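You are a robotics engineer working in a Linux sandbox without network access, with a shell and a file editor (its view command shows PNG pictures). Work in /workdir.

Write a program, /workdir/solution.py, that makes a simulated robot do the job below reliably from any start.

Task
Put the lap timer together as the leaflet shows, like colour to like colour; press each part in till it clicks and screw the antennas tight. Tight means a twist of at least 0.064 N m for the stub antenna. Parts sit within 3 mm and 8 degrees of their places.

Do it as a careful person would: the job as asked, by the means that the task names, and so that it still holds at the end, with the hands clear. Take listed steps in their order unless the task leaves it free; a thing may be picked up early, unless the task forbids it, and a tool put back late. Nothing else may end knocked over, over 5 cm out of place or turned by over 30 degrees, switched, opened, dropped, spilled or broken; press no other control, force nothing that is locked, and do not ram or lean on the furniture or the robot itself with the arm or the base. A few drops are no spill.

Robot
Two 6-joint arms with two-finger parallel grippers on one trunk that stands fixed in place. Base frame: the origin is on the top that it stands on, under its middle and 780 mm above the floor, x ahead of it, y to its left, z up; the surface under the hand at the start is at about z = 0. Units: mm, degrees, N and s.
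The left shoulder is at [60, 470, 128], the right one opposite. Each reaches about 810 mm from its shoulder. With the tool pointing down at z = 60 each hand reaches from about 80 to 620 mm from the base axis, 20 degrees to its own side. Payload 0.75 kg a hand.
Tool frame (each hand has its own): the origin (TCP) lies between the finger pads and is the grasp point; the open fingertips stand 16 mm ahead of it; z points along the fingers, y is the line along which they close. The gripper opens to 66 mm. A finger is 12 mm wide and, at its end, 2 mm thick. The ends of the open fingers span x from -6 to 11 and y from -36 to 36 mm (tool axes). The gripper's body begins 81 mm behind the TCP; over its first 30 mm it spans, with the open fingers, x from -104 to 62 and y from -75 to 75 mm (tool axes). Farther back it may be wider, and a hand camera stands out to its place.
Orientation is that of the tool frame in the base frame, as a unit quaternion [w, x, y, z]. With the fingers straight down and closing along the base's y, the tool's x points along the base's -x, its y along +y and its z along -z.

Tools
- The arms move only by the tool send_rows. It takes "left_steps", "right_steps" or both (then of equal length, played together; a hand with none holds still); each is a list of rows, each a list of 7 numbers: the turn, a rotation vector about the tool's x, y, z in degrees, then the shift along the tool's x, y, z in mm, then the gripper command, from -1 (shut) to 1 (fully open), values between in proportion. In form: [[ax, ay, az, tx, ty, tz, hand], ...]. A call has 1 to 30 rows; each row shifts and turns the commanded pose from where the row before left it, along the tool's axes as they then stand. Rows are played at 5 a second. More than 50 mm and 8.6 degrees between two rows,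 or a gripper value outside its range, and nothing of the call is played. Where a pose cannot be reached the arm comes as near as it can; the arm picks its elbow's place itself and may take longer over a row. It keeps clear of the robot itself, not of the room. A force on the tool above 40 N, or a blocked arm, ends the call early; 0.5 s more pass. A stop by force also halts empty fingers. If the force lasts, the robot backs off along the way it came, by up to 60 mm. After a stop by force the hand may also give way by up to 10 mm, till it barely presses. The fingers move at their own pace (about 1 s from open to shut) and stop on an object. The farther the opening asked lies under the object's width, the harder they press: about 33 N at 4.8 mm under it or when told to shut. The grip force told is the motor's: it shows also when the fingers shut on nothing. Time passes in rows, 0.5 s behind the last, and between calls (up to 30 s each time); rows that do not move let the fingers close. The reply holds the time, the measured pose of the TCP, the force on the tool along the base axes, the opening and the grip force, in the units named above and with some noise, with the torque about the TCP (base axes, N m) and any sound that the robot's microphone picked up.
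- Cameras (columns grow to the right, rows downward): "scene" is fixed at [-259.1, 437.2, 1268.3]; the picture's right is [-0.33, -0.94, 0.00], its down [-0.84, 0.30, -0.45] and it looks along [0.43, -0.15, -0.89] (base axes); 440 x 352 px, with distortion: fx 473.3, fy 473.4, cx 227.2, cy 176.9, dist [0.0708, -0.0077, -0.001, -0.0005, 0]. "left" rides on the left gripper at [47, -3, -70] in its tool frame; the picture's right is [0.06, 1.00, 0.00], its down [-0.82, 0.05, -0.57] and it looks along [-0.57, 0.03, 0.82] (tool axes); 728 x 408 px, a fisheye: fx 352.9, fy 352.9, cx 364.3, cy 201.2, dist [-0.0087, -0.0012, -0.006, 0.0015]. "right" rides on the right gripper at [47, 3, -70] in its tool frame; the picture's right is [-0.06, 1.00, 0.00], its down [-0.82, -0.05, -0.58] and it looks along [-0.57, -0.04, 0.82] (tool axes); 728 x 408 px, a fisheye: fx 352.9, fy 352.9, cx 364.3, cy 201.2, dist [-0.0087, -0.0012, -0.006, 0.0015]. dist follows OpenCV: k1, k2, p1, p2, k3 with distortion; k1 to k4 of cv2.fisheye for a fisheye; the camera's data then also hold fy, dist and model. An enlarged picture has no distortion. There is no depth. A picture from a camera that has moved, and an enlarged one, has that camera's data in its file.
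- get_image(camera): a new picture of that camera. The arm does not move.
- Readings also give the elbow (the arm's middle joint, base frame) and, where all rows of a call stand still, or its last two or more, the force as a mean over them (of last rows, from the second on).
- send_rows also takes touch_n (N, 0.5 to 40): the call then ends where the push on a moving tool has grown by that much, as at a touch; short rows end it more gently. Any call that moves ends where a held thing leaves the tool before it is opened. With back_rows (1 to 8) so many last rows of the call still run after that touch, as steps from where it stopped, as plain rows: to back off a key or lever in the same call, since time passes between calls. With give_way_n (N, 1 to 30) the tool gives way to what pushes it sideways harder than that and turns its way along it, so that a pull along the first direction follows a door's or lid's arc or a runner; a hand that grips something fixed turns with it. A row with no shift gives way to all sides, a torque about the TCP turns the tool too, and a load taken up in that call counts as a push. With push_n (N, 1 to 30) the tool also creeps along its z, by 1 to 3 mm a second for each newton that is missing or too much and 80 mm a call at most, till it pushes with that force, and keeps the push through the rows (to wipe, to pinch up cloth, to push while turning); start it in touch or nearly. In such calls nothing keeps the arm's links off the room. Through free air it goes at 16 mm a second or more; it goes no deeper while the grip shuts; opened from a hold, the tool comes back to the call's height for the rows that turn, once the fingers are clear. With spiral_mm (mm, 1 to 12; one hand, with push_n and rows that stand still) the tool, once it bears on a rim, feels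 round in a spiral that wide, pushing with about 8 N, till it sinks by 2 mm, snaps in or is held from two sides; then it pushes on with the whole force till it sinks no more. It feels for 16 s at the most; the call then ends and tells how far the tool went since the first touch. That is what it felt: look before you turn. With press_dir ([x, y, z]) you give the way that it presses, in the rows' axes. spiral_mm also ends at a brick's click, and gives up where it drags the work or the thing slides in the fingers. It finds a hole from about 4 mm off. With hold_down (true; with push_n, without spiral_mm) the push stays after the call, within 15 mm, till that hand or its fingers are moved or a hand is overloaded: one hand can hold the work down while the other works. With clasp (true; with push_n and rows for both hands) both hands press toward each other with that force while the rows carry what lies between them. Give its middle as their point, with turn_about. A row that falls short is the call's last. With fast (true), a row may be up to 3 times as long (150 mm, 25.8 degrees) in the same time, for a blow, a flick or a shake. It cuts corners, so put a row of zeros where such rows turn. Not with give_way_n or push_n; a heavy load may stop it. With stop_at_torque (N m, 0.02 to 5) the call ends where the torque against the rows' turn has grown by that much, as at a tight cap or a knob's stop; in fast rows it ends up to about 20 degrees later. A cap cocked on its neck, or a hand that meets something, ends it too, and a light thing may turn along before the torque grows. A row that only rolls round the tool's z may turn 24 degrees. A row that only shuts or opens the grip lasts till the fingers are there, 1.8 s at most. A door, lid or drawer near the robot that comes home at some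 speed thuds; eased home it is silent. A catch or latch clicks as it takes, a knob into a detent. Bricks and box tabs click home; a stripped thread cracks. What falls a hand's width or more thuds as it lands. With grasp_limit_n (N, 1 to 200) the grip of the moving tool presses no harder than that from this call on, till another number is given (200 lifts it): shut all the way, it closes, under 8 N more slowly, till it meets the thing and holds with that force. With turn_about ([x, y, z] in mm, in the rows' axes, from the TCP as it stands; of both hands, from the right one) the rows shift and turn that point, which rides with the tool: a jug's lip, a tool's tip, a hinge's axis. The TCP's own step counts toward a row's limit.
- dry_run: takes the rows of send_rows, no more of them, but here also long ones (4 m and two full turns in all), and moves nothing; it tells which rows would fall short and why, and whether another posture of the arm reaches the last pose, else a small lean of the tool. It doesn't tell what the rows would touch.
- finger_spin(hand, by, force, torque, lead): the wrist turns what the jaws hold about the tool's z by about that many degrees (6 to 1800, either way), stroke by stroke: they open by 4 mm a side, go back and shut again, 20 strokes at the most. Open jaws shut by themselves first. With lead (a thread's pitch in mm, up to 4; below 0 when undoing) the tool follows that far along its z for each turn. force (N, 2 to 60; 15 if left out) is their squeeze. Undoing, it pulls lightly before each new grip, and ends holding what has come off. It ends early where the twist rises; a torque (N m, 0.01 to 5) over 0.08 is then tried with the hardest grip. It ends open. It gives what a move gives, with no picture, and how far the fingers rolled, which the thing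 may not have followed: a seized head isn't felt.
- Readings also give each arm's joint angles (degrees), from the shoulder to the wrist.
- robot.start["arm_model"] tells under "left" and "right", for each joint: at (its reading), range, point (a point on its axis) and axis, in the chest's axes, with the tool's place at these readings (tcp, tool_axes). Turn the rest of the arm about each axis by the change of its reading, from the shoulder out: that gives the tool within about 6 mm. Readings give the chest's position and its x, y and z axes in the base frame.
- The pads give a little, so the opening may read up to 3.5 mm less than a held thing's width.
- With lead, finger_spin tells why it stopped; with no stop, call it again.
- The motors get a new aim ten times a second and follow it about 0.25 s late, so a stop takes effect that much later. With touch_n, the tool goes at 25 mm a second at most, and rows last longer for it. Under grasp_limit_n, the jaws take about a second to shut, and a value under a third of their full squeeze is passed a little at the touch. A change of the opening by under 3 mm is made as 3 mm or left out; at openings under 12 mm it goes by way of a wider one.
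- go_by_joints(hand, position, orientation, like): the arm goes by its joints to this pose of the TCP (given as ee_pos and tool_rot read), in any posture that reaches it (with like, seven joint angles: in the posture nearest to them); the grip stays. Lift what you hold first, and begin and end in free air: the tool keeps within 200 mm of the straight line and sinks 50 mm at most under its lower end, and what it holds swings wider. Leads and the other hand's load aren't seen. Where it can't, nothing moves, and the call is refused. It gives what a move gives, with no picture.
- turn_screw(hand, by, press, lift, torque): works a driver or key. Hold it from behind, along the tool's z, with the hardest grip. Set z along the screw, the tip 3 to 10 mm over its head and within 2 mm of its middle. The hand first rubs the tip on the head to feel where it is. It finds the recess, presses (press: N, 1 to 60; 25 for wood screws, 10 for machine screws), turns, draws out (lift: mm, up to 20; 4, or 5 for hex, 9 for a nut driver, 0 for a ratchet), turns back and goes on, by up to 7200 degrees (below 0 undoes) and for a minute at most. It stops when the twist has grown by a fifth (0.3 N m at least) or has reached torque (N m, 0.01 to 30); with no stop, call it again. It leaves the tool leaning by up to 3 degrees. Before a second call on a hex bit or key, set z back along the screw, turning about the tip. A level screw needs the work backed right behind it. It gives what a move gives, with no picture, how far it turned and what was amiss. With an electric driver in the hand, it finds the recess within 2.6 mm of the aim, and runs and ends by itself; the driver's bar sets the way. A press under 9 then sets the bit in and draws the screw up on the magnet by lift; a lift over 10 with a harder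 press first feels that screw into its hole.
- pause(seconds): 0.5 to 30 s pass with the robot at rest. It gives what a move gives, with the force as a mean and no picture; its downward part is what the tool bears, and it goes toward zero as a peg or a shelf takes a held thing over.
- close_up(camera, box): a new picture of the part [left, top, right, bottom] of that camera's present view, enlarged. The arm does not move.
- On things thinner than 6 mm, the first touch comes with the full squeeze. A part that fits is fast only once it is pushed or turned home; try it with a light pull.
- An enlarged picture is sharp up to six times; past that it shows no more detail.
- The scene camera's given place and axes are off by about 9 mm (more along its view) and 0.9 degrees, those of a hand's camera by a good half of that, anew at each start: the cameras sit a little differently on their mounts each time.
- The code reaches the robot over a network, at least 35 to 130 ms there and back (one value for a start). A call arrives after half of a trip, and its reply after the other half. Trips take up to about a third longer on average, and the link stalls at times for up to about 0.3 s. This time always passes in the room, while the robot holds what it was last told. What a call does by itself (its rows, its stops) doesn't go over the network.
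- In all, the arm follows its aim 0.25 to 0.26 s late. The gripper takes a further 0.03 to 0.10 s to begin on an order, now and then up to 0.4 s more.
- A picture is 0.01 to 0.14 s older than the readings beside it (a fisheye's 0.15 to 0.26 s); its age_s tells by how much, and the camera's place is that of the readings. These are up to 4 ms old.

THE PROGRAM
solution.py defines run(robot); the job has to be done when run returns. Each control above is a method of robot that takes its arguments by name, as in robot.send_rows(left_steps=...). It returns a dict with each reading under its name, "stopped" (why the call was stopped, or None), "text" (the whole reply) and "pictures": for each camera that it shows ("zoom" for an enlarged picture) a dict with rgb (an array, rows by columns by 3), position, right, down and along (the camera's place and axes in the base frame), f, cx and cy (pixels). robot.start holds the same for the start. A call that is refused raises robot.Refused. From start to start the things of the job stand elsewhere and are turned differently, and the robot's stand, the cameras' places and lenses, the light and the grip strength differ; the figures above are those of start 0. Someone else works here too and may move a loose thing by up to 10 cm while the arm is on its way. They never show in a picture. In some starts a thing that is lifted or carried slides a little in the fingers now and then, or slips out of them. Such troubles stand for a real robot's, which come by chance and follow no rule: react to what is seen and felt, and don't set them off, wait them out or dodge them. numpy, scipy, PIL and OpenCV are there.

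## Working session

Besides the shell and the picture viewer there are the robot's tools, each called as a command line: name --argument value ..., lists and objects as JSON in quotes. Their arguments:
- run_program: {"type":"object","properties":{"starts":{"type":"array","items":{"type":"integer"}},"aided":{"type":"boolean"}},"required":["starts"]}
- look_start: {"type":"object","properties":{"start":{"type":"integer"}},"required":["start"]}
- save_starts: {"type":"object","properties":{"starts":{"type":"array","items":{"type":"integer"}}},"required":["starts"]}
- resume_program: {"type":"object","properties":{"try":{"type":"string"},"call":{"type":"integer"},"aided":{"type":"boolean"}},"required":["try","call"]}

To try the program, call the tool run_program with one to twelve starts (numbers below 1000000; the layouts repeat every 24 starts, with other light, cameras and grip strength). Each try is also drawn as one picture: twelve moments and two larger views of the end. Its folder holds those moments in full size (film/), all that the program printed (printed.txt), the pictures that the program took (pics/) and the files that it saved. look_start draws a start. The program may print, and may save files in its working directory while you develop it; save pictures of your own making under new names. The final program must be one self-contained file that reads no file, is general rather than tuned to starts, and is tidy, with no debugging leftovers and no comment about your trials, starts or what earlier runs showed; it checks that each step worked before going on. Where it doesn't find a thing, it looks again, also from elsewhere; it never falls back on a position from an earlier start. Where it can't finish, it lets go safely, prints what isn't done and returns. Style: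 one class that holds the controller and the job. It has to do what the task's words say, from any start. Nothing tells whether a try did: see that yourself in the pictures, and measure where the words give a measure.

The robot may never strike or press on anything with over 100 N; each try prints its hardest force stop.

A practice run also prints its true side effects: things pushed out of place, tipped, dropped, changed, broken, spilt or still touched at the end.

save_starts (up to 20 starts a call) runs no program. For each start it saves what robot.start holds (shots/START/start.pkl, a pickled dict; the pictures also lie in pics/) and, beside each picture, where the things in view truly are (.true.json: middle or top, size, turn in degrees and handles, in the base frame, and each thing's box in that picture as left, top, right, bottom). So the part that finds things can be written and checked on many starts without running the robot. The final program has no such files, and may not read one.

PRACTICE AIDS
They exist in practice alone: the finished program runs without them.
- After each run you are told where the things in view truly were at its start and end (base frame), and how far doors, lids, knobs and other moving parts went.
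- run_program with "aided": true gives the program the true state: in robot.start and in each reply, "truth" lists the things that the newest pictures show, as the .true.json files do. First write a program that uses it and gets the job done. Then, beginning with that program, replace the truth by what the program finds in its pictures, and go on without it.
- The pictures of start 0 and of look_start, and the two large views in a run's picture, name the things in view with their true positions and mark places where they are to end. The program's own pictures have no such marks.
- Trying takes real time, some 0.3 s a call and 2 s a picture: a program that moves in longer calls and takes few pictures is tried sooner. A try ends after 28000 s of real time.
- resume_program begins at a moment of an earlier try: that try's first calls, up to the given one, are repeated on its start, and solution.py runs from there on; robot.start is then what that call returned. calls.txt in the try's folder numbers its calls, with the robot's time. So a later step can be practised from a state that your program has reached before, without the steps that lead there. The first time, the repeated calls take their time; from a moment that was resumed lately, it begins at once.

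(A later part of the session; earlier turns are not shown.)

```bash
cd /workdir/dev && cat p3_job.py | sed -n 1,420p
```

```text
# The job

JOINTS = [0, 1, 3, 4, 5, 6]
FRICTION = np.array([0.13, 0.55, 0.29, 0.09, 0.12, 0.07])
PINCH, TIPS = frame((0, 0, 9)), frame((-4, 0, -16))
DETOUR, CRAMPED = 90, 400
SNUG = (0.4, 0.6, 0.4, 0.6, 0.7, 0.6)
SLIDES = ((0.93, 1.1, SNUG, (3, 5, 7, 9)), (0.75, 1.25, (0.6, 0.7, 1, 1.5, 5, 2), (-4, 0, 4, 8), (-4, 4)),
          (0.55, 1.25, (2, 0.7, 2, 1.5, 5, 2), (-6, 0, 7), range(-96, 97, 12), (25,)))
PARKED = frame((300, -420, 260)) @ DOWN
SURVEY = [frame(spot, (0, tilt, 0)) @ DOWN for spot, tilt in (((370, 400, 260), 10), ((220, 170, 250), 15),
                                                              ((350, 90, 260), 10), ((410, 130, 260), -15))]


class LapTimerJob:
    """Controls the left arm and does the job. A step that goes wrong raises RuntimeError and is tried again."""

    def __init__(self, robot):
        self.robot, start = robot, robot.start
        self.arm = start["arm_model"]["left"]
        joints = np.array(self.arm["point"] + [self.arm["tcp"]])
        self.shoulder = joints[1] + start["chest position"]
        self.links = norm(np.diff(joints[[1, 3, 5, 7]], axis=0), axis=1)
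        self.held, self.hold, self.grip, self.slack, self.clicked = None, None, 1.0, np.zeros(6), False
        self.take_readings(start)
        self.mount = inv(self.read) @ camera_pose(start["pictures"]["left"])
        self.lean, self.rise, self.levels, self.gain = np.zeros(3), 0.0, [], None

        self.base, self.rack, self.hood = timer_base(), parts_rack(), hood()
        self.antennas = [antenna(*post) for post in POSTS]
        self.parts = [*map(card, SLOTS), processor(), beeper(), *map(cell, HOLDERS), self.hood, *self.antennas]
        for part in self.parts:
            if part.cradle is not None:
                part.on, part.pose, part.missing = self.rack, part.cradle, False
        self.hand = SimpleNamespace()
        self.wall, self.leaflet, self.keep_out = wall(), leaflet(), keep_out(*self.shoulder[:2])
        self.room = [robot_body(*self.shoulder[:2]), self.wall, self.leaflet]

    # The arm

    def take_readings(self, reply):
        self.reply, self.width = reply, reply["left_width"]
        self.read = self.reading("left")

    def reading(self, side):
        turn = Rotation.from_quat(np.roll(self.reply[side + "_tool_rot"], -1))
        return frame(self.reply[side + "_ee_pos"], turn.as_matrix())

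    def bearing(self, pose):
        return np.degrees(np.arctan2(pose[1, 3] - self.shoulder[1], pose[0, 3] - self.shoulder[0]))

    def inward(self):
        """The level direction from the hand to the shoulder. The soft arm yields the other way when it presses down."""
        return apply(spin(self.bearing(self.read)), (-1, 0, 0))

    def levelled(self, pose, sign=1):
        """A pose as read, corrected for the lean and height that the pictures showed; sign -1 is the way back."""
        lean = frame(turn=sign * apply(spin(self.bearing(pose)), self.lean))
        return frame(pose[:3, 3] + sign * self.rise * UP, (lean @ pose)[:3, :3])

    @property
    def tool(self):
        return self.levelled(self.read)

    def jacobian(self):
        chain, columns = frame(self.reply["chest position"]), []
        for j in JOINTS:
            axis, point = np.array(self.arm["axis"][j]), np.array(self.arm["point"][j])
            now = chain[:3, :3] @ axis
            columns.append(np.r_[np.radians(np.cross(now, self.read[:3, 3] - apply(chain, point))), now])
            turn = self.reply["left_joint angles"][j] - self.arm["at"][j]
            chain = chain @ frame(point) @ frame(turn=axis * turn) @ frame(-point)
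        return np.array(columns).T

    def line(self, start, goal, step):
        """Poses along a straight line, with the wrist turned the way that stays inside its range."""
        ends = [np.r_[p[:3, 3], plumb(-p[:3, 2]), wrap(heading(p @ DOWN) - self.bearing(p))] for p in (start, goal)]
        count = max(1, int(np.ceil(norm(ends[1][:3] - ends[0][:3]) / step)))
        while True:
            poses = np.array([frame(v[:3], v[3:6]) @ spin(v[6] + self.bearing(frame(v[:3]))) @ DOWN
                              for v in np.linspace(*ends, count + 1)])
            turn = np.degrees(Rotation.from_matrix((inv(poses[:-1]) @ poses[1:])[:, :3, :3]).magnitude()).max()
            if turn < 8.5:
                return poses
            count = int(count * turn / 8.5) + 1

    def rows(self, poses):
        steps = [twist(inv(a) @ b).tolist() for a, b in zip(poses, poses[1:])]
        return [step[3:] + step[:3] + [self.grip] for step in steps]

    def still(self, count):
        return [[0.0] * 6 + [self.grip]] * count

    def send(self, rows, **options):
        """Play rows; tells whether they all ran."""
        for first in range(0, len(rows), 30):
            self.take_readings(self.robot.send_rows(left_steps=rows[first:first + 30], **options))
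            self.clicked = self.clicked or "snap" in self.reply["text"]
            if self.reply["stopped"]:
                self.slack[:] = 0
                return False
        return True

    def within_reach(self, pose):
        """A pose or, where the arm is too short for it, the same place with the hand leant towards the shoulder."""
        upper, fore, hand = self.links
        for _ in range(40):
            reach = pose[:3, 3] - hand * pose[:3, 2] - self.shoulder
            if norm(reach) > upper + fore - 6:
                pose = shifted(pose, np.r_[0, 0, 0, 0.5 * unit(np.cross(pose[:3, 2], reach))])
        return pose

    def move(self, goal, step=40, hold=1, touching=False):
        """Go straight to a pose. On short ways each joint is first sent on by as much as friction holds it back."""
        start, goal, jacobian = self.read, self.within_reach(self.levelled(goal, -1)), self.jacobian()
        turns = np.linalg.solve(jacobian, gap(goal, start))
        way = np.clip(turns * np.maximum(norm(jacobian[:3], axis=0), 0.6) / 0.8, -1, 1) * (np.abs(turns).max() < 15)
        lead = np.abs(way) * (np.sign(way) * FRICTION - self.slack)
        begin, end = (shifted(pose, jacobian @ lead) for pose in (start, goal))
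        ran = self.send(self.rows([start, *self.line(begin, end, step)]) + self.still(hold))
        self.check_grip()
        if not ran:
            raise RuntimeError("the arm met something on its way")
        turns, left = (np.linalg.solve(self.jacobian(), gap(goal, pose)) for pose in (start, self.read))
        self.slack = self.slack + lead + left
        if not touching:
            followed = np.sign(turns) * (turns - left) > 0.08
            self.slack = np.where(followed, np.sign(turns) * FRICTION, np.clip(self.slack, -FRICTION, FRICTION))

    def bears(self):
        return self.reply["left_force"][2] > 13

    def settle(self, goal, within):
        """Creep up to a pose till the readings agree with it, or till the hand bears on something."""
        for _ in range(6):
            self.move(goal, 8)
            if norm(gap(goal, self.tool)[:3] * (1, 1, 0.5)) < within or self.bears():
                break

    def set_grip(self, width, force=200):
        self.grip = float(np.clip(width / 33 - 1, -1, 1))
        self.send(self.still(3), grasp_limit_n=force)

    def check_grip(self):
        part = self.held
        if part and self.reply["stopped"]:
            self.send(self.still(4))
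        if part and self.width < part.size - 6:
            self.lose(part)
            raise RuntimeError(f"the {part.name} slipped out of the fingers")

    def park_right_arm(self):
        start = self.reading("right")
        way = gap(PARKED, start)
        count = 1 + int(max(norm(way[:3]) / 45, norm(way[3:]) / 8))
        poses = [shifted(start, change) for change in np.linspace(0, way, count + 1)]
        self.take_readings(self.robot.send_rows(right_steps=self.rows(poses)[:30]))

    # What is where

    def pose_of(self, item):
        if item.on is None:
            return item.pose
        carrier = self.tool if item.on is self.hand else item.on.pose
        return None if carrier is None else carrier @ item.pose

    def put(self, item, pose, on=None):
        item.on, item.missing = on, pose is None
        item.pose = pose if on is None else inv(self.tool if on is self.hand else on.pose) @ pose
        self.held = next((part for part in self.parts if part.on is self.hand), None)

    def lose(self, item):
        """Mark a thing as missing. The base and the rack keep their poses, so that the hand still keeps clear of them."""
        item.last_seen, item.missing = self.pose_of(item), True
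        if item is not self.base and item is not self.rack:
            self.put(item, None)

    def at_seat(self, part, pose):
        return norm(gap(pose, self.base.pose @ part.seat)[:3]) < 10

    def load(self, holder):
        return [part for part in self.parts if part.on is holder]

    def whole(self, item):
        """The model of a thing together with the parts that it holds."""
        load = [solid for part in self.load(item) for solid in moved(part.model.solids, part.pose)]
        return shape(item.model.solids + load) if load else item.model

    def known(self, *but):
        items = [self.base, self.rack, *self.parts, *self.room]
        return [item for item in items if not any(item is other for other in but) and self.pose_of(item) is not None]

    # Keeping clear

    def posture(self, poses):
        """The elbow's and the wrist's place for tool poses, and a cost for nearing the ends of the joints' ranges."""
        upper, fore, hand = self.links
        axes = (self.levelled(poses[-1], -1) @ inv(poses[-1]))[:3, :3] @ poses[:, :3, :3]
        wrist = poses[:, :3, 3] - hand * axes[..., 2]
        reach = wrist - self.shoulder
        span = norm(reach, axis=1)
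        sink = angle(reach, UP) - np.degrees(np.arccos(np.clip((upper ** 2 + span ** 2 - fore ** 2) / (2 * upper * span), -1, 1)))
        radians = np.radians(sink)[:, None]
        elbow = self.shoulder + upper * (unit(reach * (1, 1, 0)) * np.sin(radians) + UP * np.cos(radians))
        bend = angle(wrist - elbow, axes[..., 2])
        roll = angle(np.cross(wrist - elbow, axes[..., 2]), axes[..., 1])
        beyond = [span - upper - fore + 12, 3 * (sink - 75), 25 - bend, 3 * (bend - 118), 0.4 * (roll - 145),
                  0.8 * (30 - reach @ (0.974, 0.225, 0))]
        return elbow, wrist, (np.maximum(beyond, 0) ** 2).sum(0) + 2e-4 * roll ** 2

    def crowding(self, poses, width, room, load=(), but=(), sag=0.0):
        """A cost for each tool pose: the arm, the hand or its load comes closer to something than room, or strains."""
        def penalty(intrusion):
            return np.maximum(intrusion, 0) ** 2 + 12 * np.maximum(intrusion - room + 1.5, 0) ** 2

        poses = np.array(poses)
        hand = hand_points(round(width))
        points = np.vstack([hand, np.reshape(load, (-1, 3))])
        elbow, wrist, cost = self.posture(poses)
        points = points @ poses[:, :3, :3].transpose(0, 2, 1) + poses[:, None, :3, 3]
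        cost += np.maximum(55 - 0.5 * norm(points[:, :len(hand), :2] - self.shoulder[:2], axis=2).min(1), 0) ** 2
        points = np.concatenate([np.linspace(elbow, wrist, 6, axis=1), points], 1) - sag * UP
        margins = np.r_[90, [45] * 5, np.clip(-0.08 * hand[:, 2], 0, 8), np.zeros(len(load))] + room
        cost += penalty((margins - 2 - points[..., 2]).max(1))
        for item in [self.keep_out, *self.known(self.held, *but)]:
            own = apply(inv(self.pose_of(item)), points)
            low, high = item.model.points.min(0), item.model.points.max(0)
            pose_index, point_index = np.nonzero(np.maximum(low - own, own - high).max(2) < margins + item.berth)
            sides = own[pose_index, point_index] @ item.model.planes[:, :3].T + item.model.planes[:, 3]
            distance = np.maximum.reduceat(sides, item.model.first, axis=1).min(1)
            intrusion = np.zeros(len(poses))
            np.maximum.at(intrusion, pose_index, margins[point_index] + item.berth - distance)
            cost += penalty(intrusion)
        return cost

    def burden(self):
        return apply(self.held.pose, skin(self.held.model)) if self.held else ()

    def travel(self, goal):
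        """Go up, across and down to a pose, by the lowest way that keeps clear of everything known if the arm sags."""
        def raised(pose, height):
            return lifted(pose, max(0.0, height - pose[2, 3]))

        start, width, load = self.tool, max(self.width, 33 * (self.grip + 1)), self.burden()
        middle = frame((270, 250, 0), (0, 0, heading(goal @ DOWN))) @ DOWN
        sag, best = min(18, 0.2 * norm(gap(goal, start))), None
        for detour, height in product(([], [middle]), range(60, 261, 20)):
            stops = [raised(pose, height) for pose in (start, *detour, goal)]
            poses = np.vstack([self.line(a, b, 20) for a, b in zip(stops, stops[1:])])
            cost = norm(self.crowding(poses, width, 22, load, sag=sag)) + 0.1 * height + 30 * len(detour)
            if best is None or cost < best[0]:
                best = cost, stops
            if best[0] < 0.1 * height + 10:
                break
        for stop in best[1]:
            if min(norm(gap(stop, self.tool)), norm(gap(stop, goal))) > 4:
                self.move(stop, hold=0)
        self.move(goal, hold=2)
        self.recall_level()

    # Seeing

    def look(self, box=NEAR):
        picture = self.robot.close_up(camera="left", box=box)["pictures"]["zoom"]
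        if self.gain is None:
            self.gain = white_balance(picture["rgb"])
        view = make_view(picture, self.gain)
        view.camera, view.fingers = self.tool @ self.mount, shape(finger_solids(self.width))
        return view

    def calibrate_mount(self):
        """Find out how the camera sits on the hand, from the fingers in its picture."""
        view, spread = self.look(), np.diag(np.square([5, 5, 5, 0.3, 0.3, 0.3]))
        tries = [fit(view, view.fingers, inv(self.mount @ frame((0, 0, depth))), spread, search=70) for depth in range(-12, 13, 4)]
        found = fit(view, view.fingers, max(tries, key=lambda t: t.score).pose, spread)
        if found.score > 0.5:
            self.mount = inv(found.pose)
        return found.score > 0.75

    def backdrop(self, view, item):
        others = self.known(item, *self.load(item))
        return [(view.fingers, inv(self.mount))] + [(o.model, inv(view.camera) @ self.pose_of(o)) for o in others]

    def refit(self, view, part, pose, spread, search):
        """Fit a part near a pose in the base frame; a round part keeps its turn about its axis."""
        free = np.where(np.arange(-3, 3) == part.axis, 0.01, 1)
        found = fit(view, part.model, inv(view.camera) @ pose, spread * np.outer(free, free), self.backdrop(view, part), search)
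        found.pose = view.camera @ found.pose
        return found

    def red_at_red_end(self, view, part, pose):
        """Whether a cell in this pose is red at its red end and only there, as far as its ends are in view."""
        pose = inv(view.camera) @ pose
        side = 9 * unit(inv(pose)[:3, 3] * (1, 0, 1))
        for end in (-1, 1):
            places = product((25 * end, 27 * end, 29 * end), (-35, 0, 35))
            points = np.array([apply(pose @ frame((0, y, 0), (0, roll, 0)), side) for y, roll in places])
            pixels = project(view, points)
            seen = ((pixels > 0) & (pixels < view.size - 1)).all(1)
            for model, other in self.backdrop(view, part):
                seen &= cast(model, other, unit(points))[0] > norm(points, axis=1) - 3
            hue, saturation, _ = view.hsv[pixels[seen, 1].astype(int), pixels[seen, 0].astype(int)].T
            if len(hue) > 4 and (np.mean((np.abs(wrap(hue)) < 18) & (saturation > 0.45)) > 0.3) != (end < 0):
                return False
        return True

    def vent_on_top(self, view, pose):
        """Whether the beeper in this pose shows its vent, a dark dot, on top and only there, if seen end on from near by."""
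        pose = inv(view.camera) @ pose
        eye = inv(pose)[:3, 3] - 15 * UP
        if norm(eye) > 220 or abs(unit(eye)[2]) < 0.85:
            return True
        steps = np.arange(-4, 4.1, 0.5)
        spots = np.array(list(product(steps, steps, [22 if eye[2] > 0 else 9])))
        rings = spots[:, None] + lathe(0, 0, [(0.7, 0), (2.6, 0)], 12)
        dot, around = np.split(sample(view.tones, project(view, apply(pose, rings)))[..., 0], 2, axis=1)
        return (around.min(1) - dot.max(1) > 0.3 * around.mean(1)).any() == (eye[2] > 0)

    def right_way_round(self, view, part, pose):
        """Tells the ends apart of the parts whose outline looks the same both ways."""
        if part.name == "cell":
            return self.red_at_red_end(view, part, pose)
        return part.name != "beeper" or self.vent_on_top(view, pose)

    def recall_level(self):
        """Take the lean and height last seen from about this pose; gives how many degrees that may be off."""
        def distance(level):
            return norm(level[0][:3, 3] - self.read[:3, 3]) + 0.6 * angle(level[0][:3, 0], self.read[:3, 0])

        if not self.levels:
            return 4.0
        level = min(reversed(self.levels), key=lambda level: distance(level) // 60)
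        self.lean, self.rise = level[1:]
        return 0.4 + 0.008 * distance(level)

    def level_on(self, view, holder, seen):
        """Take the pose in which the camera sees the base or the rack. They stand level, which levels the readings."""
        self.lean = self.lean - apply(spin(-self.bearing(self.read)), plumb((self.tool @ self.mount @ seen)[:3, 2]))
        self.rise -= (self.tool @ self.mount @ seen)[2, 3]
        self.levels.append((self.read, self.lean, self.rise))
        view.camera = self.tool @ self.mount
        pose = view.camera @ seen
        self.put(holder, frame((*pose[:2, 3], 0), (0, 0, heading(pose))))
        if holder.seen_close is None or norm(pose[:2, 3] - self.tool[:2, 3]) < 130:
            holder.seen_close = holder.pose

    def locate(self, view, holder, search):
        """Refresh the pose of the base or the rack; gives how well the picture agrees, 1 where it hardly shows them."""
        def refit(doubt, shift, search, height=0):
            spread = leeway(holder.pose, frame(self.tool[:3, 3]), doubt * np.array([0, 0, 2, 1, 1, 0]))
            spread += leeway(holder.pose, holder.pose, (shift, shift, 0.1, 0.05, 0.05, shift / 3))
            return fit(view, model, inv(view.camera) @ lifted(holder.pose, height), spread, backdrop, search)

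        doubt = self.recall_level()
        view.camera = self.tool @ self.mount
        model, backdrop = self.whole(holder), self.backdrop(view, holder)
        found = refit(doubt, 15 if search else 2, search)
        if found.count < 30:
            return 1.0
        if found.score < 0.6:
            others = [refit(doubt + 1.5, 15, search, height) for height in (-7, 0, 7)] if search else [refit(doubt, 5, 30)]
            found = max([found, *others], key=lambda f: (f.score - 0.08 * (f is not found)) * (f.count >= 30))
        if found.count < 90 and found.score < 0.55:
            return 1.0
        if found.score > 0.4:
            self.level_on(view, holder, found.pose)
        return found.score

    def confirm(self, view, holder, search):
        """Refresh the pose of the base or the rack; tells whether it still stands about where it stood."""
        score = self.locate(view, holder, search)
        if score < (0.55 if search else 0.4):
            better, pose = self.seek(view, holder)
            if better > max(0.55, score + 0.1):
                if norm(gap(pose, holder.pose)) > 35:
                    return False
                self.level_on(view, holder, inv(view.camera) @ pose)
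                return True
        return score > (0.4 if search else 0.25)

    def guesses(self, view, item):
        """Lists of poses to try for a thing.

        They lie around its known pose, stand in the rack's free cradles or in its seat, or put its key patch on a
        patch of that colour that nothing known accounts for.
        """
        if item.pose is not None:
            for steps, yaws in ((range(-24, 25, 6), (0,)), (range(-60, 61, 20), range(-12, 13, 6))):
                yield [item.pose @ frame((x, y, 0), (0, 0, yaw)) for x, y, yaw in product(steps, steps, yaws)]
        elif item.cradle is not None and item.last_seen is not None:
            free = [part.cradle for part in self.parts if part.name == item.name and part.on is not self.rack]
            yield from (leaning(self.rack.pose @ cradle) for cradle in free)
            yield leaning(self.base.pose @ lifted(item.seat, 4))
        loaded = [(colour, apply(part.pose, point), area) for part in self.load(item) for colour, point, area in part.keys[:1]]
        eye, others = view.camera[:3, 3], self.known(item, *self.load(item))
        for colour, point, area in ([key for key in loaded if key[0] != "black"][:-5:-1] or loaded[-1:]) + item.keys:
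            taken = [apply(self.pose_of(o), key[1]) - eye for o in others for key in o.keys if key[0] == colour]
            for middle, pixels in blobs(view, colour):
                ray = rays_of(view, middle)
                way = view.camera[:3, :3] @ ray
                far = way[2] > -0.3 or norm((eye - way * eye[2] / way[2] - self.shoulder)[:2]) > 700
                if far or any(norm(np.cross(way, spot)) < 16 for spot in taken):
                    continue
                heights = {o.name: eye[2] + way[2] * cast(o.model, inv(view.camera) @ self.pose_of(o), ray[None])[0][0]
                           for o in others}
                floor = max(0.0, *(heights.pop(name, 0.0) for name in ("base", "rack", "hood")))
                size = pixels * ((floor - eye[2]) / way[2] / view.f) ** 2 * ray[2] ** 3 / area
                if max(heights.get(o.name, 0) for o in self.room) > 25 or not 0.2 < size < 3:
                    continue
                for rest, span in item.rests:
                    poses = [lifted(spin(yaw) @ rest, floor) for yaw in range(0, span, 12)]
                    spots = [apply(pose, point) for pose in poses]
                    yield [frame(eye + way * (spot[2] - eye[2]) / way[2] - spot) @ pose for pose, spot in zip(poses, spots)]

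    def surprise(self, item, pose):
        """How much a match counts less for being far off, newly upside down, or on a seat, which itself looks alike."""
        if item.pose is not None:
            return min(0.15, 0.004 * max(0.0, norm(gap(pose, item.pose)[:3]) - 18))
```

```bash
cd /workdir/dev && sed -n 420,700p p3_job.py
```

```text
            return min(0.15, 0.004 * max(0.0, norm(gap(pose, item.pose)[:3]) - 18))
        last = item.last_seen
        upturned = 0.2 * (pose[2, 2] < -0.9 and (last is None or last[2, 2] > -0.9))
        if last is None:
            return upturned
        return upturned + min(0.1, 0.001 * norm(gap(pose, last)[:3])) + 0.15 * self.at_seat(item, pose)

    def seek(self, view, item):
        """Search a whole picture for a thing; gives the best score and pose."""
        def refine(pose, others, spans):
            spread = leeway(pose, frame(pose[:3, 3]), (8, 8, 4, 3, 3, 6))
            return fit(view, model, inv(view.camera) @ pose, spread, others, spans=spans)

        model, backdrop, best = self.whole(item), self.backdrop(view, item), (0.0, None)
        for poses in self.guesses(view, item):
            rough = [refine(pose, backdrop[:1], (int(view.f / 25), 4)) for pose in poses]
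            rough = [found for found in sorted(rough, key=merit)[-10:] if self.right_way_round(view, item, view.camera @ found.pose)]
            for found in rough[-2:]:
                found = refine(view.camera @ found.pose, backdrop, (12, 8, 5, 3, 3, 3))
                pose = rested(item, view.camera @ found.pose)
                score = found.score * min(1.0, found.count / (0.6 * len(outline(view, model, found.pose, ()).points) + 10))
                score -= self.surprise(item, pose)
                if score > best[0] and (item.pose is None or abs(heading(pose @ inv(item.pose))) < 30):
                    best = score, pose
            if best[0] > 0.7 and self.load(item):
                break
        return best

    def spot(self, view, item):
        score, pose = self.seek(view, item)
        if score < (0.55 if item.pose is None else 0.47):
            return False
        if item is self.base or item is self.rack:
            self.level_on(view, item, inv(view.camera) @ pose)
            self.locate(view, item, 0)
        else:
            self.put(item, pose, self.base if self.at_seat(item, pose) else None)
        return True

    def add_pale_face(self, views, item, pale, wood, xs, ys, yaws):
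        """Place a wall or the leaflet where its probe points best fall on pale and on wooden parts of the pictures."""
        probes, signs = np.array(pale + wood, float), np.r_[np.ones(len(pale)), -np.ones(len(wood))]
        spots, maps, scores = np.array(list(product(xs, ys, [0]))), [paleness(view) for view in views], []
        for yaw in yaws:
            points = spots[:, None] + apply(spin(yaw), probes)
            scores.append(sum(sample(image, project(view, apply(inv(view.camera), points)), cv2.BORDER_CONSTANT) @ signs
                              for view, image in zip(views, maps)))
        turn, spot = np.unravel_index(np.argmax(scores), np.shape(scores))
        item.pose = frame(spots[spot], (0, 0, yaws[turn]))

    def map_room(self, views):
        offsets, along = (5, 12, 25), range(-300, 301, 30)
        face, desk = [(0, y, z) for y in along for z in offsets], [(-x, y, 0) for y in along for x in offsets]
        self.add_pale_face(views, self.wall, face, desk, [350], range(580, 900, 3), range(86, 95))
        face = [(0.506 * z, y, z) for y in np.linspace(-205, 205, 11) for z in (3, 9, 30)]
        desk = [(-x, y, 0) for y in np.linspace(-205, 205, 11) for x in (4, 10, 18)]
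        for side, z, offset in product((-1, 1), (4, 25, 50), (5, 14)):
            face.append((0.506 * z, side * (210 - offset), z))
            desk.append((0.506 * z, side * (210 + offset), z))
        self.add_pale_face(views, self.leaflet, face, desk, range(340, 600, 5), range(0, 480, 8), range(-24, 25, 2))

    def overview(self):
        """A wide picture, levelled on the base and the rack where it shows them."""
        view = self.look(WIDE)
        for holder in (self.base, self.rack):
            if holder.missing or self.locate(view, holder, 25) < 0.4:
                self.spot(view, holder)
        return view

    def survey(self):
        views, calibrated = [], False
        for pose in SURVEY:
            self.move(pose)
            calibrated = calibrated or self.calibrate_mount()
            views.append(self.overview())
        self.map_room(views)
        for part in self.parts:
            if part.missing:
                score, pose = max((self.seek(view, part) for view in views), key=lambda result: result[0])
                if score > 0.55:
                    self.put(part, pose)

    def find(self, item):
        """Look for a thing around the place where it was last seen, then all over the desk."""
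        last = item.last_seen
        places = [] if last is None else [(*last[:2, 3], yaw) for yaw in (0, 70, -70)]
        places += [(x, y, 0) for x, y in ((300, 290), (200, 160), (300, 30), (450, 60), (400, 230), (300, 460), (190, 300))]
        if not self.held:
            self.grip = 1.0
        for x, y, yaw in places:
            poses = [backed(frame((x, y, 0), (a, b, 0)) @ spin(yaw + turn) @ DOWN, 200)
                     for a, b, turn in product((0, -15, 15, 30), (0, -15, 15, -30, 30), (0, -35))]
            slant = [0.01 * angle(pose[:3, 2], -UP) ** 2 for pose in poses]
            self.travel(poses[np.argmin(self.crowding(poses, 66, 18, self.burden()) + slant)])
            view = self.overview()
            if not item.missing or self.spot(view, item):
                return
        raise RuntimeError(f"the {item.name} was not found")

    # Taking parts

    def easiest(self, part, tools, width, limit=np.inf):
        """Of tool poses at a part or its place, the one with most room there and on the way in: its cost and index."""
        tools = np.array(tools)
        slant = angle(tools[:, :3, 2], -UP)
        costs = 0.03 * slant ** 2 + np.where(slant > 56, np.inf, 0) + 0.02 * angle(tools[:, :3, 0], self.read[:3, 0])
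        for old in part.tried:
            costs += 60 * ((norm(tools[:, :3, 3] - old[:3, 3], axis=1) < 10) & (np.abs(tools - old)[:, :3, :3].max((1, 2)) < 0.2))
        for back, room, share in ((0, 5, 1), (25, 7, 0.3), (55, 10, 0.2)):
            hopeful = costs < limit
            if hopeful.any():
                costs[hopeful] += share * self.crowding(backed(tools[hopeful], back), width, room, but=[part])
        return costs.min(), costs.argmin()

    def free_spots(self, part):
        """A few places on the desk, in easy reach, that have most room for a part and the hand; the best comes first."""
        radius = norm(part.model.points[:, :2], axis=1).max()
        disc = skin(shape([(lathe(0, 0, [(radius, 20), (radius, 22)], 12), "black", 0)]))
        tools = np.array([frame((x, y, 30)) @ DOWN for x, y in product(range(160, 471, 15), range(-20, 561, 15))])
        stretch = np.abs(norm(tools[:, :2, 3] - self.shoulder[:2], axis=1) - 300)
        costs = sum(self.crowding(tools @ spin(yaw), 40, 25, disc, [part]) for yaw in (0, 90)) + 0.005 * stretch ** 2
        spots = []
        for index in np.argsort(costs):
            place = tools[index, :3, 3] * (1, 1, 0)
            if len(spots) < 5 and costs[index] < costs.min() + 150 and all(norm(place - spot[:3, 3]) > 60 for spot in spots):
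                spots.append(frame(place))
        return spots

    def laying(self, part, grip, spots, limit=np.inf):
        """The best way to lay a part that is held so on one of some spots, as upright as can be: its cost and the tool's pose.

        A part that has to lie is easiest to take again with its top away from the shoulder.
        """
        best = limit, None
        for (rest, _), (rank, spot), yaw in product(part.rests, enumerate(spots), (0, 45, -45, 90, -90, 135, -135, 180)):
            tilt = angle(rest[:3, 2], UP)
            extra = 15 * rank + 0.02 * tilt ** 2 + 0.5 * abs(yaw) * (tilt > 80)
            if extra < best[0]:
                tools = spot @ spin(self.bearing(spot) + yaw) @ rest @ part.turns @ grip
                cost, index = self.easiest(part, tools, part.size + 6, best[0] - extra)
                if cost + extra < best[0]:
                    best = cost + extra, tools[index]
        return best

    def choose_shove(self, part, best):
        """A way to push a cell along its length into the open with the shut fingertips, if that beats the best grip."""
        pose = self.pose_of(part)
        pose = frame((*pose[:2, 3], 9), (0, 0, heading(pose)))
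        plain = [turn @ grip.open for grip in part.grips if grip.cost < 10 for turn in part.turns]
        for side in (-1, 1):
            ways = np.array([frame((0, -42 * side, -1), (a, b, 0)) @ spin(yaw) @ DOWN @ TIPS
                             for a, b, yaw in product((0, -15, 15), range(-24, 25, 6), range(0, 360, 90))])
            costs = self.crowding(backed(pose @ ways, 35), 0, 5, but=[part]) + 0.03 * angle(ways[:, :3, 2], -UP) ** 2
            for length in range(0, 141, 20):
                shove = frame(side * length * pose[:3, 1])
                costs = np.maximum(costs, self.crowding(shove @ pose @ ways, 0, 5, but=[part]))
                way, core = ways[costs.argmin()], np.linspace((0, -40, 0), (0, 40, 0), 9)
                end = shove @ pose @ way
                cost = max(costs.min(), self.crowding([end, backed(end, 40)], 0, 5, apply(inv(way), core), [part]).max())
                if cost > best.cost:
                    break
                cost += DETOUR + 0.3 * length + self.easiest(part, shove @ pose @ plain, 40, best.cost - cost)[0]
                if length and cost < best.cost:
                    best = SimpleNamespace(cost=cost, open=way, opening=0, shove=shove)
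        return best

    def choose_grip(self, part):
        """The grip that best suits both where a part lies and its seat; where that is poor, one to lay it elsewhere."""
        pose, best = self.pose_of(part), SimpleNamespace(cost=3000, open=None)
        pose = lifted(pose, max(0.0, -apply(pose, part.model.points)[:, 2].min()))
        overlap = apply(inv(self.wall.pose) @ pose, part.model.points)[:, 0].max()
        self.wall.pose = self.wall.pose @ frame((np.clip(overlap, 0, 15), 0, 0))
        for detour in (False, True):
            spots = self.free_spots(part) if detour and best.cost > DETOUR else []
            for grip in sorted(part.grips, key=lambda grip: grip.cost):
                cost = DETOUR * max(1, part.laid) ** 2 if detour else grip.cost
                if cost >= best.cost:
                    break
                taking, index = self.easiest(part, [pose @ turn @ grip.open for turn in part.turns], grip.opening, best.cost - cost)
                cost, turn = cost + taking, part.turns[index]
                if cost >= best.cost:
                    continue
                if detour:
                    cost += self.laying(part, grip.shut, spots, best.cost - cost)[0]
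                else:
                    seats = [self.base.pose @ part.seat @ turn @ grip.shut for turn in part.turns]
                    cost += self.easiest(part, seats, part.size + 5, best.cost - cost)[0]
                if cost < best.cost - 1e-6:
                    best = SimpleNamespace(cost=cost, open=turn @ grip.open, shut=turn @ grip.shut, opening=grip.opening, detour=detour)
        best.cost += 120 * sum(norm(old[:3, 3] - pose[:3, 3]) < 35 for old in part.tried)
        if best.cost > CRAMPED and part.name == "cell":
            best = self.choose_shove(part, best)
        if best.open is None:
            self.lose(part)
            raise RuntimeError(f"the {part.name} lies so that it cannot be gripped")
        return best

    def sight(self, part, search):
        """Take a close look at a part that is about to be gripped.

        In a hole it may have come to lean, and a row of like edges, as the hood's vents, may lock a fit one edge off.
        """
        def refit(pose, deviations, search):
            return self.refit(view, part, pose, leeway(pose, frame(apply(pose, part.keys[0][1])), deviations), search)

        view, holder = self.look(), part.on
        steady = holder is not None and self.confirm(view, holder, search)
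        pose = rested(part, self.pose_of(part))
        loose = np.array([10, 10, 4, part.rock, part.rock, 8]) * (1 if search > 25 else 0.4)
        found = refit(pose, (1.5, 1.5, 1, 0.7, 0.7, 2), 0) if steady else refit(pose, loose, search)
        if found.score < 0.85 and holder is None:
            found = max([found] + [refit(found.pose @ frame((0, y, 0)), loose, 0) for y in (-6, 6)], key=merit)
        elif found.score < 0.55:
            loose[3:5] = loose[2]
            other = max((refit(lean, loose, search) for lean in leaning(pose)), key=merit)
            if other.score > max(0.6, found.score + 0.15):
                found, steady = other, steady and holder is self.base
        fallen = holder is not None and part.cradle is not None and angle(found.pose[:3, 2], UP) > 35
        if found.score < 0.45 or fallen or not self.right_way_round(view, part, found.pose):
            self.lose(part)
            if holder is not None and not steady:
                self.lose(holder)
            raise RuntimeError(f"the {part.name} is not where it was")
        self.put(part, found.pose, holder if steady or holder is self.base else None)

    def reach_round(self, part, grip):
        """Bring the open fingers round a part, by sight."""
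        part.tried.append(self.pose_of(part) @ grip)
        self.move(backed(self.pose_of(part) @ grip, 24), 12)
        self.sight(part, 20)
        if self.width < part.size + 12:
            self.settle(backed(self.pose_of(part) @ grip, 20), 1)
        self.move(backed(self.pose_of(part) @ grip, 5), 12)
        for _ in range(3):
            if not self.bears():
                self.settle(self.pose_of(part) @ grip, 0.8)
            self.sight(part, 20)
            miss = gap(self.pose_of(part) @ grip, self.tool)[:3]
            if norm(miss) < 1.5 or self.bears():
                break
        if norm(miss * (0.7, 0.7, 1)) > 3.5:
            raise RuntimeError(f"the hand did not get to the {part.name}")

    def approach(self, part):
        """Bring the open hand over a part and choose the grip; a loose part is looked for anew from there."""
        def hover():
            grip = self.choose_grip(part)
            self.grip = grip.opening / 33 - 1
            self.travel(backed(self.pose_of(part) @ grip.open, 55 if part.on else 85))
            return grip

        if part.on:
            part.on.pose = part.on.seen_close
        grip = hover()
        for _ in range(0 if part.on else 3):
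            self.lose(part)
            views = self.overview(), self.look()
            if not any(self.spot(view, part) for view in views[::-1]):
                raise RuntimeError(f"the {part.name} is not where it was")
            grip = hover()
            if norm(gap(part.pose, part.last_seen)[:3]) < 30:
                break
        return grip

    def pick(self, part):
        grip = self.approach(part)
        if part.on is None:
            self.move(backed(part.pose @ grip.open, 55), 12)
        self.sight(part, 70)
        self.reach_round(part, grip.open)
        if not grip.opening:
            for pose in self.line(self.pose_of(part) @ grip.open, grip.shove @ self.pose_of(part) @ grip.open, 5)[1:]:
                self.move(pose)
            self.put(part, grip.shove @ self.pose_of(part))
            self.move(backed(self.tool, 50))
            return
        self.set_grip(0)
        if abs(self.width + 1.3 - part.size) > 3:
            self.set_grip(grip.opening)
            raise RuntimeError(f"the fingers missed the {part.name}")
        miss = twist(inv(self.tool) @ self.pose_of(part) @ grip.open)
```

```bash
cd /workdir/dev && sed -n 700,946p p3_job.py; cat dbg.py
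```

```text
        miss = twist(inv(self.tool) @ self.pose_of(part) @ grip.open)
        self.hold = frame((miss[0], 0, miss[2]), (0, miss[4], 0)) @ inv(grip.shut)
        self.put(part, self.tool @ self.hold, self.hand)
        self.move(lifted(self.tool, 25), 8, 0)
        if grip.detour:
            self.set_down()

    def check_hold(self, view):
        """Measure how the part sits in the fingers. A slide is believed where it fits the picture clearly better."""
        def refit(deviations, drop=0, swing=0, search=0):
            hold = frame(drop * self.tool[2, :3] * (-1, 0, -1)) @ PINCH @ frame(turn=(0, swing, 0)) @ inv(PINCH) @ self.hold
            return self.refit(view, part, self.tool @ hold, leeway(hold, PINCH, deviations), search)

        part = self.held
        found = refit(SNUG)
        if found.count < 40:
            part.pose = self.hold
            return True
        for enough, margin, deviations, *starts in SLIDES:
            if found.score < enough:
                best = max((refit(deviations, *start) for start in product(*starts)), key=merit)
                if best.score > 0.5 and merit(best) > margin * merit(found):
                    found, self.hold = best, inv(self.tool) @ best.pose
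        if found.score > 0.35:
            self.put(part, found.pose, self.hand)
        return found.score > 0.35

    def let_go(self, part):
        self.set_grip(part.size + 6)
        self.move(backed(self.tool, 20), 8, 0)
        self.move(backed(self.tool, 30))

    def set_down(self):
        """Lay the held part on a free spot of the desk."""
        part = self.held
        spots = self.free_spots(part)
        tool = self.laying(part, inv(part.pose), spots)[1]
        if tool is None:
            tool = lifted(spots[0], self.burden()[:, 2].max()) @ DOWN
        self.travel(lifted(tool, 50))
        self.overview()
        self.settle(lifted(tool, 15), 2)
        self.send(self.rows(self.line(self.read, lifted(self.read, -26), 2)), touch_n=5)
        self.put(part, self.pose_of(part))
        part.laid += 1
        self.let_go(part)

    # Fitting parts

    def mouth(self):
        return self.base.pose @ lifted(self.held.seat, self.held.entry)

    def over(self, turn, step):
        """The tool's pose that holds the part, turned as it will sit, a step away from the mouth of its seat."""
        return self.mouth() @ step @ turn @ inv(self.held.pose)

    def gauge(self, search):
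        """Look at the held part and the base together; gives how far the part is off the way into its seat, and its height."""
        part = self.held
        view = self.look(part.box)
        if not self.confirm(view, self.base, search):
            self.lose(self.base)
            raise RuntimeError("the base is not where it was")
        if not self.check_hold(view):
            self.set_down()
            raise RuntimeError(f"the {part.name} has shifted in the fingers")
        offset = inv(self.mouth()) @ self.pose_of(part)
        return norm(offset[:2, 3] - np.clip(offset[:2, 3], 0, part.path[-1][:2, 3])), apply(offset, part.feet)[:, 2].max()

    def line_up(self, part):
        """Bring the held part close over its seat; gives the turn in which it will sit."""
        self.base.pose = self.base.seen_close
        cost, index = self.easiest(part, [self.over(turn, frame((0, 0, -part.entry))) for turn in part.turns], part.size + 5)
        if cost > CRAMPED:
            self.set_down()
            raise RuntimeError(f"the {part.name} cannot be fitted as it is held")
        turn = part.turns[index]
        self.travel(self.over(turn, frame(part.stations[0])))
        self.gauge(80)
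        self.hold, self.clicked = part.pose, False
        for station in part.stations[1:]:
            self.settle(self.over(turn, frame(station)), 2)
            self.gauge(0)
        return turn

    def enter(self, part, turn):
        """Lower the held part lightly into the mouth of its seat; where it lands on the rim, lift it and aim anew.

        A level stretch of its path is run at the height that it got down to, so that it does not drag.
        """
        for x, y in part.aims:
            path = [frame(0.4 * self.inward()) @ self.over(turn, frame((x, y, 0)) @ step) for step in part.path]
            self.settle(path[0], 0.45)
            for before, pose in zip(path, path[1:]):
                if abs(pose[2, 3] - before[2, 3]) < 0.1:
                    pose = lifted(pose, max(0.0, self.tool[2, 3] - pose[2, 3] - 0.5))
                self.move(pose, 1.5, touching=True)
            miss, height = self.gauge(0)
            if -2 < height < -0.4 and miss < part.slop / 2:
                self.move(lifted(self.tool, -3), 1.5, touching=True)
                miss, height = self.gauge(0)
            elif height < -2 and miss > 0.8 * part.slop:
                self.move(self.over(turn, part.path[-1]), 1.5, touching=True)
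                miss, height = self.gauge(0)
            if self.clicked or height < -2 and miss < part.slop:
                return
        self.move(lifted(self.tool, 15), 5)
        raise RuntimeError(f"the {part.name} did not go into its place")

    def push(self, force):
        way = 0.3 * self.inward() - UP
        self.send([[0.0, 0.0, 0.0, *(1.2 * way @ self.tool[:3, :3]).tolist(), self.grip]] * 30, touch_n=force)
        self.check_grip()

    def check_seat(self, part):
        """Look at a part that the hand has left on the base; gives how far it is from its seat."""
        view = self.look(part.box)
        self.locate(view, self.base, 20)
        pose = self.pose_of(part)
        found = self.refit(view, part, pose, leeway(pose, pose, (0.4, 0.4, 1, 2, 2, 2)), 12)
        if found.score > 0.5:
            self.put(part, found.pose, self.base)
        return norm(part.pose[:3, 3] - part.seat[:3, 3])

    def press_home(self, part):
        """Press with the shut fingertips on a part that stands in the mouth of its seat."""
        top = self.pose_of(part)[:3, 3] + part.model.points[:, 2].max() * UP
        tool = frame(top, (0, 0, heading(self.tool @ DOWN))) @ DOWN @ TIPS
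        self.grip = -1.0
        self.settle(lifted(tool, 20), 2)
        self.check_seat(part)
        tool[:2, 3] += self.pose_of(part)[:2, 3] - top[:2]
        self.settle(lifted(tool, 3), 0.7)
        self.push(32)
        self.move(lifted(self.tool, 40), 12)

    def insert(self, part):
        """Put the held part into its seat, deep enough to let it go; gives the turn in which it sits."""
        turn = self.line_up(part)
        self.enter(part, turn)
        if not self.clicked:
            self.push(part.push)
        if not self.clicked and self.gauge(0)[1] > -3.3:
            self.move(lifted(self.tool, part.entry + 10), 5)
            raise RuntimeError(f"the {part.name} sticks in the mouth of its seat")
        return turn

    def press_in(self, part):
        turn = self.insert(part)
        self.put(part, self.base.pose @ part.seat @ turn if self.clicked else self.pose_of(part), self.base)
        part.done = self.clicked
        self.let_go(part)
        if not self.clicked:
            self.press_home(part)
            if not self.clicked:
                raise RuntimeError(f"the {part.name} did not click")
            part.pose, part.done = part.seat @ turn, True
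        self.check_seat(part)

    def set_on_post(self, part):
        """Set an antenna on its post and start it on the thread."""
        turn = self.insert(part)
        row = [*(-8 * part.pose[:3, 2]).tolist(), 0.0, 0.0, 0.0, self.grip]
        self.send([row] * 6, turn_about=part.pose[:3, 3].tolist(), stop_at_torque=0.06)
        self.put(part, lifted(self.base.pose @ part.seat @ turn, 2.5), self.base)
        self.let_go(part)

    def roll(self, degrees, step, **options):
        """Turn the hand about its own axis; gives how far it turned."""
        count, before = int(abs(degrees) / step) + 1, self.reply["left_joint angles"][6]
        self.send([[0.0, 0.0, degrees / count, 0.0, 0.0, 0.0, self.grip]] * count, **options)
        return before - self.reply["left_joint angles"][6]

    def stroke(self, part, span, step, force, torque):
        """Take a new grip on an antenna and turn it; gives how far, and whether the twist rose to the torque."""
        self.roll(self.reply["left_joint angles"][6] - span / 2, 23)
        self.set_grip(0, force)
        if abs(self.width + 1 - part.size) > 4:
            self.set_grip(part.size + 18)
            self.lose(part)
            raise RuntimeError("the antenna left its post")
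        turned = self.roll(span, step, stop_at_torque=torque)
        stiff = "torque" in (self.reply["stopped"] or "")
        self.set_grip(part.size + 9)
        return turned, stiff

    def screw_tight(self, part):
        grip = inv(part.pose) @ frame(part.pose[:3, 3], (0, 0, self.bearing(self.pose_of(part)))) @ part.grips[0].shut
        self.grip = (part.size + 9) / 33 - 1
        self.travel(backed(self.pose_of(part) @ grip, 40))
        self.sight(part, 30)
        self.reach_round(part, grip)
        total, tight = 0, False
        while not tight and total < 2000:
            turned, stiff = self.stroke(part, 220, 12, 18, 0.05)
            total += turned
            tight = stiff and self.stroke(part, 40, 2, 28, 0.09)[1]
        self.put(part, self.base.pose @ part.seat, self.base)
        self.let_go(part)
        if not tight or self.check_seat(part) > 2.5:
            raise RuntimeError("the antenna did not come tight")
        part.done = True

    # The whole job

    def install(self, part):
        if self.base.missing:
            if self.held is self.hood:
                self.set_down()
            self.find(self.base)
        if self.pose_of(part) is None:
            self.find(self.rack if part.on is self.rack else part)
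        if part is not self.held and not (part.threaded and part.on is self.base):
            self.pick(part)
        if part is self.held:
            self.set_on_post(part) if part.threaded else self.press_in(part)
        if part.threaded and part.on is self.base:
            self.screw_tight(part)

    def withdraw(self):
        if self.held:
            self.set_down()
        self.travel(SURVEY[0])

    def attempt(self, step, *arguments):
        """Try a step; where it goes wrong, say so and take the empty hand out of the way."""
        try:
            step(*arguments)
            return True
        except (RuntimeError, self.robot.Refused) as trouble:
            print(f"Trouble: {trouble}.")
            if not self.held and self.tool[2, 3] < 150:
                self.send(self.rows(self.line(self.read, backed(self.read, 45), 12)))
            return False

    def run(self):
        self.park_right_arm()
        if any(self.attempt(self.survey) for _ in range(2)):
            for part in self.parts:
                for _ in range(8):
                    if not part.done:
                        self.attempt(self.install, part)
                if not part.done:
                    break
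        any(self.attempt(self.withdraw) for _ in range(2))
        left = [part.name for part in self.parts if not part.done]
        print("Not fitted: " + ", ".join(left) + "." if left else "The lap timer is put together.")


import pickle,time as _time,traceback
np.set_printoptions(precision=1,suppress=True,linewidth=200)
_KNOWN=('time','left_mean','hardest','stops so','left_ee','left_tool','left_force','left_torque','left_width','left_grip','left_joint ','left_elbow','right','chest','left joints allow')
_out=open('dbg.txt','w',buffering=1)
def say(*a): print(*a,file=_out)
_wall={}; _t0=_time.time(); _fit=fit; _last=[None]; _all=[]
def fit(*a,**k):
    _last[0]=_fit(*a,**k); _all.append(_last[0]); return _last[0]
class Spy:
    def __init__(s,r): s.r=r; s.start=r.start; s.Refused=r.Refused; s.n=0; s.pic=None
    def __getattr__(s,k):
        def f(**kw):
            s.n+=1; t=_time.time(); o=getattr(s.r,k)(**kw); _wall[k]=_wall.get(k,0)+_time.time()-t
            if k=='close_up': s.pic=o['pictures']['zoom']
            elif k not in('dry_run','get_image'):
                e=[l for l in o['text'].split('\n') if not l.startswith(_KNOWN)]
                if e: say('   ! call',s.n,str(e).replace('; the commanded pose is now the measured one','').replace('the left tool went since the first touch','went').replace(' (left hand)','').replace("the force on the tool changed by as much as was asked; the commanded pose now lies on the row's line, as far along as the tool got",'touch').replace('it sank and bears again, or is held from two sides','sank'))
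            return o
        return f
class D(LapTimerJob):
    def __init__(s,robot,run=None,call=0):
        import os
        s.log=[]; s.touch=False; spy=Spy(robot)
        if run:
            p='/workdir/runs/'+run+'/start.pkl'
            spy.start=pickle.load(open(p if os.path.exists(p) else '/workdir/shots/%s/start.pkl'%run.split('start')[1],'rb'))
        pickle.dump(dict(spy.start),open('start.pkl','wb'))
        super().__init__(spy)
        if run: s.take_readings(robot.start); s.resume(run,call)
    def state(s,t=''):
        r=s.reply; say('  ',t,'#%d'%s.robot.n,'t',r['time'],'tool',twist(s.tool@DOWN),'F',r.get('left_mean force',r['left_force']),'T',r['left_torque'],'w',r['left_width'],'elb',r['left_elbow'][1])
    def look(s,box=NEAR):
        v=super().look(box); p=dict(s.robot.pic); p['rgb']=cv2.imencode('.jpg',p['rgb'][...,::-1],[1,97])[1]
        s.log.append(dict(pic=p,hold=s.hold,call=s.robot.n,read=s.read,lean=s.lean,rise=s.rise,mount=s.mount,gain=s.gain,width=s.width,q=s.reply['left_joint angles'],
            things=[(t.name,s.pose_of(t),'hand' if t.on is s.hand else t.on and t.on.name) for t in [s.base,s.rack,*s.parts,*s.room]]))
        return v
    def calibrate_mount(s):
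        m=s.mount; o=super().calibrate_mount(); say('mount %.2f'%_last[0].score,twist(s.mount@inv(m))); return o
    def locate(s,v,h,*a,**k):
        del _all[:]; o=super().locate(v,h,*a,**k); say('    p%d'%(len(s.log)-1),h.name,'%.2f %d'%(o,_last[0].count),twist(h.pose)[[0,1,5]],'lean',s.lean[:2],'rise %.1f'%s.rise,'' if len(_all)==1 else 'multi %.2f'%_all[0].score,'' if o>0.4 else 'FAILED'); return o
    def seek(s,v,i):
        t=_time.time(); o=super().seek(v,i); say('    p%d seek'%(len(s.log)-1),i.name,'%.2f'%o[0],None if o[1] is None else twist(o[1]),'%.0fs'%(_time.time()-t)); return o
    def sight(s,p,*a):
        s.rf=[]
        try: super().sight(p,*a)
        finally: say('    p%d sight'%(len(s.log)-1),' '.join('%.2f/%d'%(f.score,f.count) for f in s.rf[:1]+sorted(s.rf[1:],key=lambda f:-f.score)[:1]),None if p.pose is None else twist(p.pose))
    rf=[]
    def refit(s,*a):
        f=super().refit(*a); s.rf.append(f); return f
    def check_hold(s,v):
        h=s.hold; del _all[:]; o=super().check_hold(v); s.hs='%.2f %.2f/%d'%(_all[0].score,max(f.score for f in _all),len(_all))+(' SLID'+str(twist(inv(PINCH)@s.hold@inv(h)@PINCH)) if s.hold is not h else '')
        if not o: say('       held',s.hs,'FAILED')
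        return o
    def check_seat(s,p):
        o=super().check_seat(p); say('    seat %.2f %d'%(_last[0].score,_last[0].count),twist(p.pose),'off %.1f'%o); return o
    def stroke(s,*a):
        o=super().stroke(*a); say('    stroke',a[1:],'%.0f'%o[0],o[1],'w',s.sw,'T',s.st,twist(s.tool@DOWN)[:5]); return o
    def roll(s,*a,**k):
        o=super().roll(*a,**k); s.st=s.reply['left_torque']; s.sw=s.width; return o
    def move(s,g,*a,**k):
        if k.get('touching') and not s.touch: say('      peck from',(inv(s.mouth())@s.pose_of(s.held))[:3,3],'#%d'%s.robot.n)
        s.touch=k.get('touching')
        r0,q0,sl,J=s.read,s.reply['left_joint angles'],s.slack.copy(),s.jacobian(); s.sent=[]
        super().move(g,*a,**k); s.moves.append(dict(call=s.robot.n,r0=r0,r1=s.read,q0=q0,q1=s.reply['left_joint angles'],slack=sl,J=J,goal=s.within_reach(s.levelled(g,-1)),touch=bool(s.touch),F=s.reply['left_force'],held=s.held and s.held.name)); s.forces.append((s.reply['left_force'][2],bool(s.touch),s.robot.n))
        if s.bears() and not s.touch: say('      BEARS',s.reply['left_force'],'#%d'%s.robot.n)
    forces=[]; moves=[]
    def reach_round(s,p,g):
        try: super().reach_round(p,g)
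        finally:
            if p.pose is not None: say('    reached',twist(inv(s.tool)@s.pose_of(p)@g)[:3])
    def press_home(s,p):
        say('PRESS HOME'); super().press_home(p)
    def set_down(s):
        say('SET DOWN'); super().set_down()
    def gauge(s,*a,**k):
        o=super().gauge(*a,**k); h=s.held; say('       held',s.hs,twist(DOWN@h.pose),'miss',(inv(s.mouth())@s.pose_of(h))[:3,3],'h %.1f'%o[1]); return o
    def choose_grip(s,p,*a,**k):
        t=_time.time(); g=super().choose_grip(p,*a,**k); say('   grip cost %.0f'%g.cost,'SHOVE %d'%g.shove[1,3] if not g.opening else 'DETOUR' if g.detour else '','tool',twist(s.pose_of(p)@g.open@DOWN),'open',g.opening,'%.1fs'%(_time.time()-t)); return g
    def travel(s,g,*a,**k):
        t=_time.time(); o=super().travel(g,*a,**k); s.state('travelled %.0fs'%(_time.time()-t)); return o
    def set_grip(s,w,force=200):
        super().set_grip(w,force)
        if w==0 and force==200: s.state('grip'); 
    def push(s,*a,**k):
        s.state('before'); o=super().push(*a,**k); s.state('pushed'); return o
    def install(s,p):
        say('=====',p.name,'#%d'%s.robot.n,'p%d'%len(s.log))
        try: return super().install(p)
        except RuntimeError as e: say('TROUBLE',e); raise
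    def survey(s):
        super().survey(); say('room',[twist(t.pose)[[0,1,5]] for t in s.room[1:]])
    def truth(s,name):
        return [(t['centre'],t['yaw'],t['tilt'],t['foot_top_z']) for t in s.robot.get_image(camera='left').get('truth',[]) if name in t['name']]
    def go(s,f):
        try: f()
        except Exception: say(traceback.format_exc()); print(traceback.format_exc()[-150:])
        finally: pickle.dump(s.log,open('log.pkl','wb')); pickle.dump(s.moves,open('moves.pkl','wb')); say('FZ',np.percentile([f[0] for f in s.forces if not f[1]] or [0],(0,1,50,95,99,100))); say('WALL %.0f'%(_time.time()-_t0),{k:round(v) for k,v in _wall.items()},'cpu %.0f'%_time.process_time(),'calls',s.robot.n,'pics',len(s.log),'t',s.reply['time'])
    def resume(s,run,call):
        log=pickle.load(open('/workdir/runs/'+run+'/log.pkl','rb')); k=max(i for i,l in enumerate(log) if l['call']<=call); l=log[k]; n=log[min(k+1,len(log)-1)]
        s.robot.n=call; s.lean,s.rise,s.mount,s.gain,s.hold=n['lean'],n['rise'],l['mount'],l['gain'],n['hold']; s.levels=[(s.read,s.lean,s.rise)]
        now=s.read; s.read=n['read']
        for it,(name,p,on) in zip([s.base,s.rack,*s.parts,*s.room],n['things']):
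            s.put(it,p,dict(hand=s.hand,base=s.base,rack=s.rack).get(on) if p is not None else None); it.done=on=='base' and not it.threaded; it.seen_close=p
        s.read=now; s.grip=-1.0 if s.held else s.width/33-1
```

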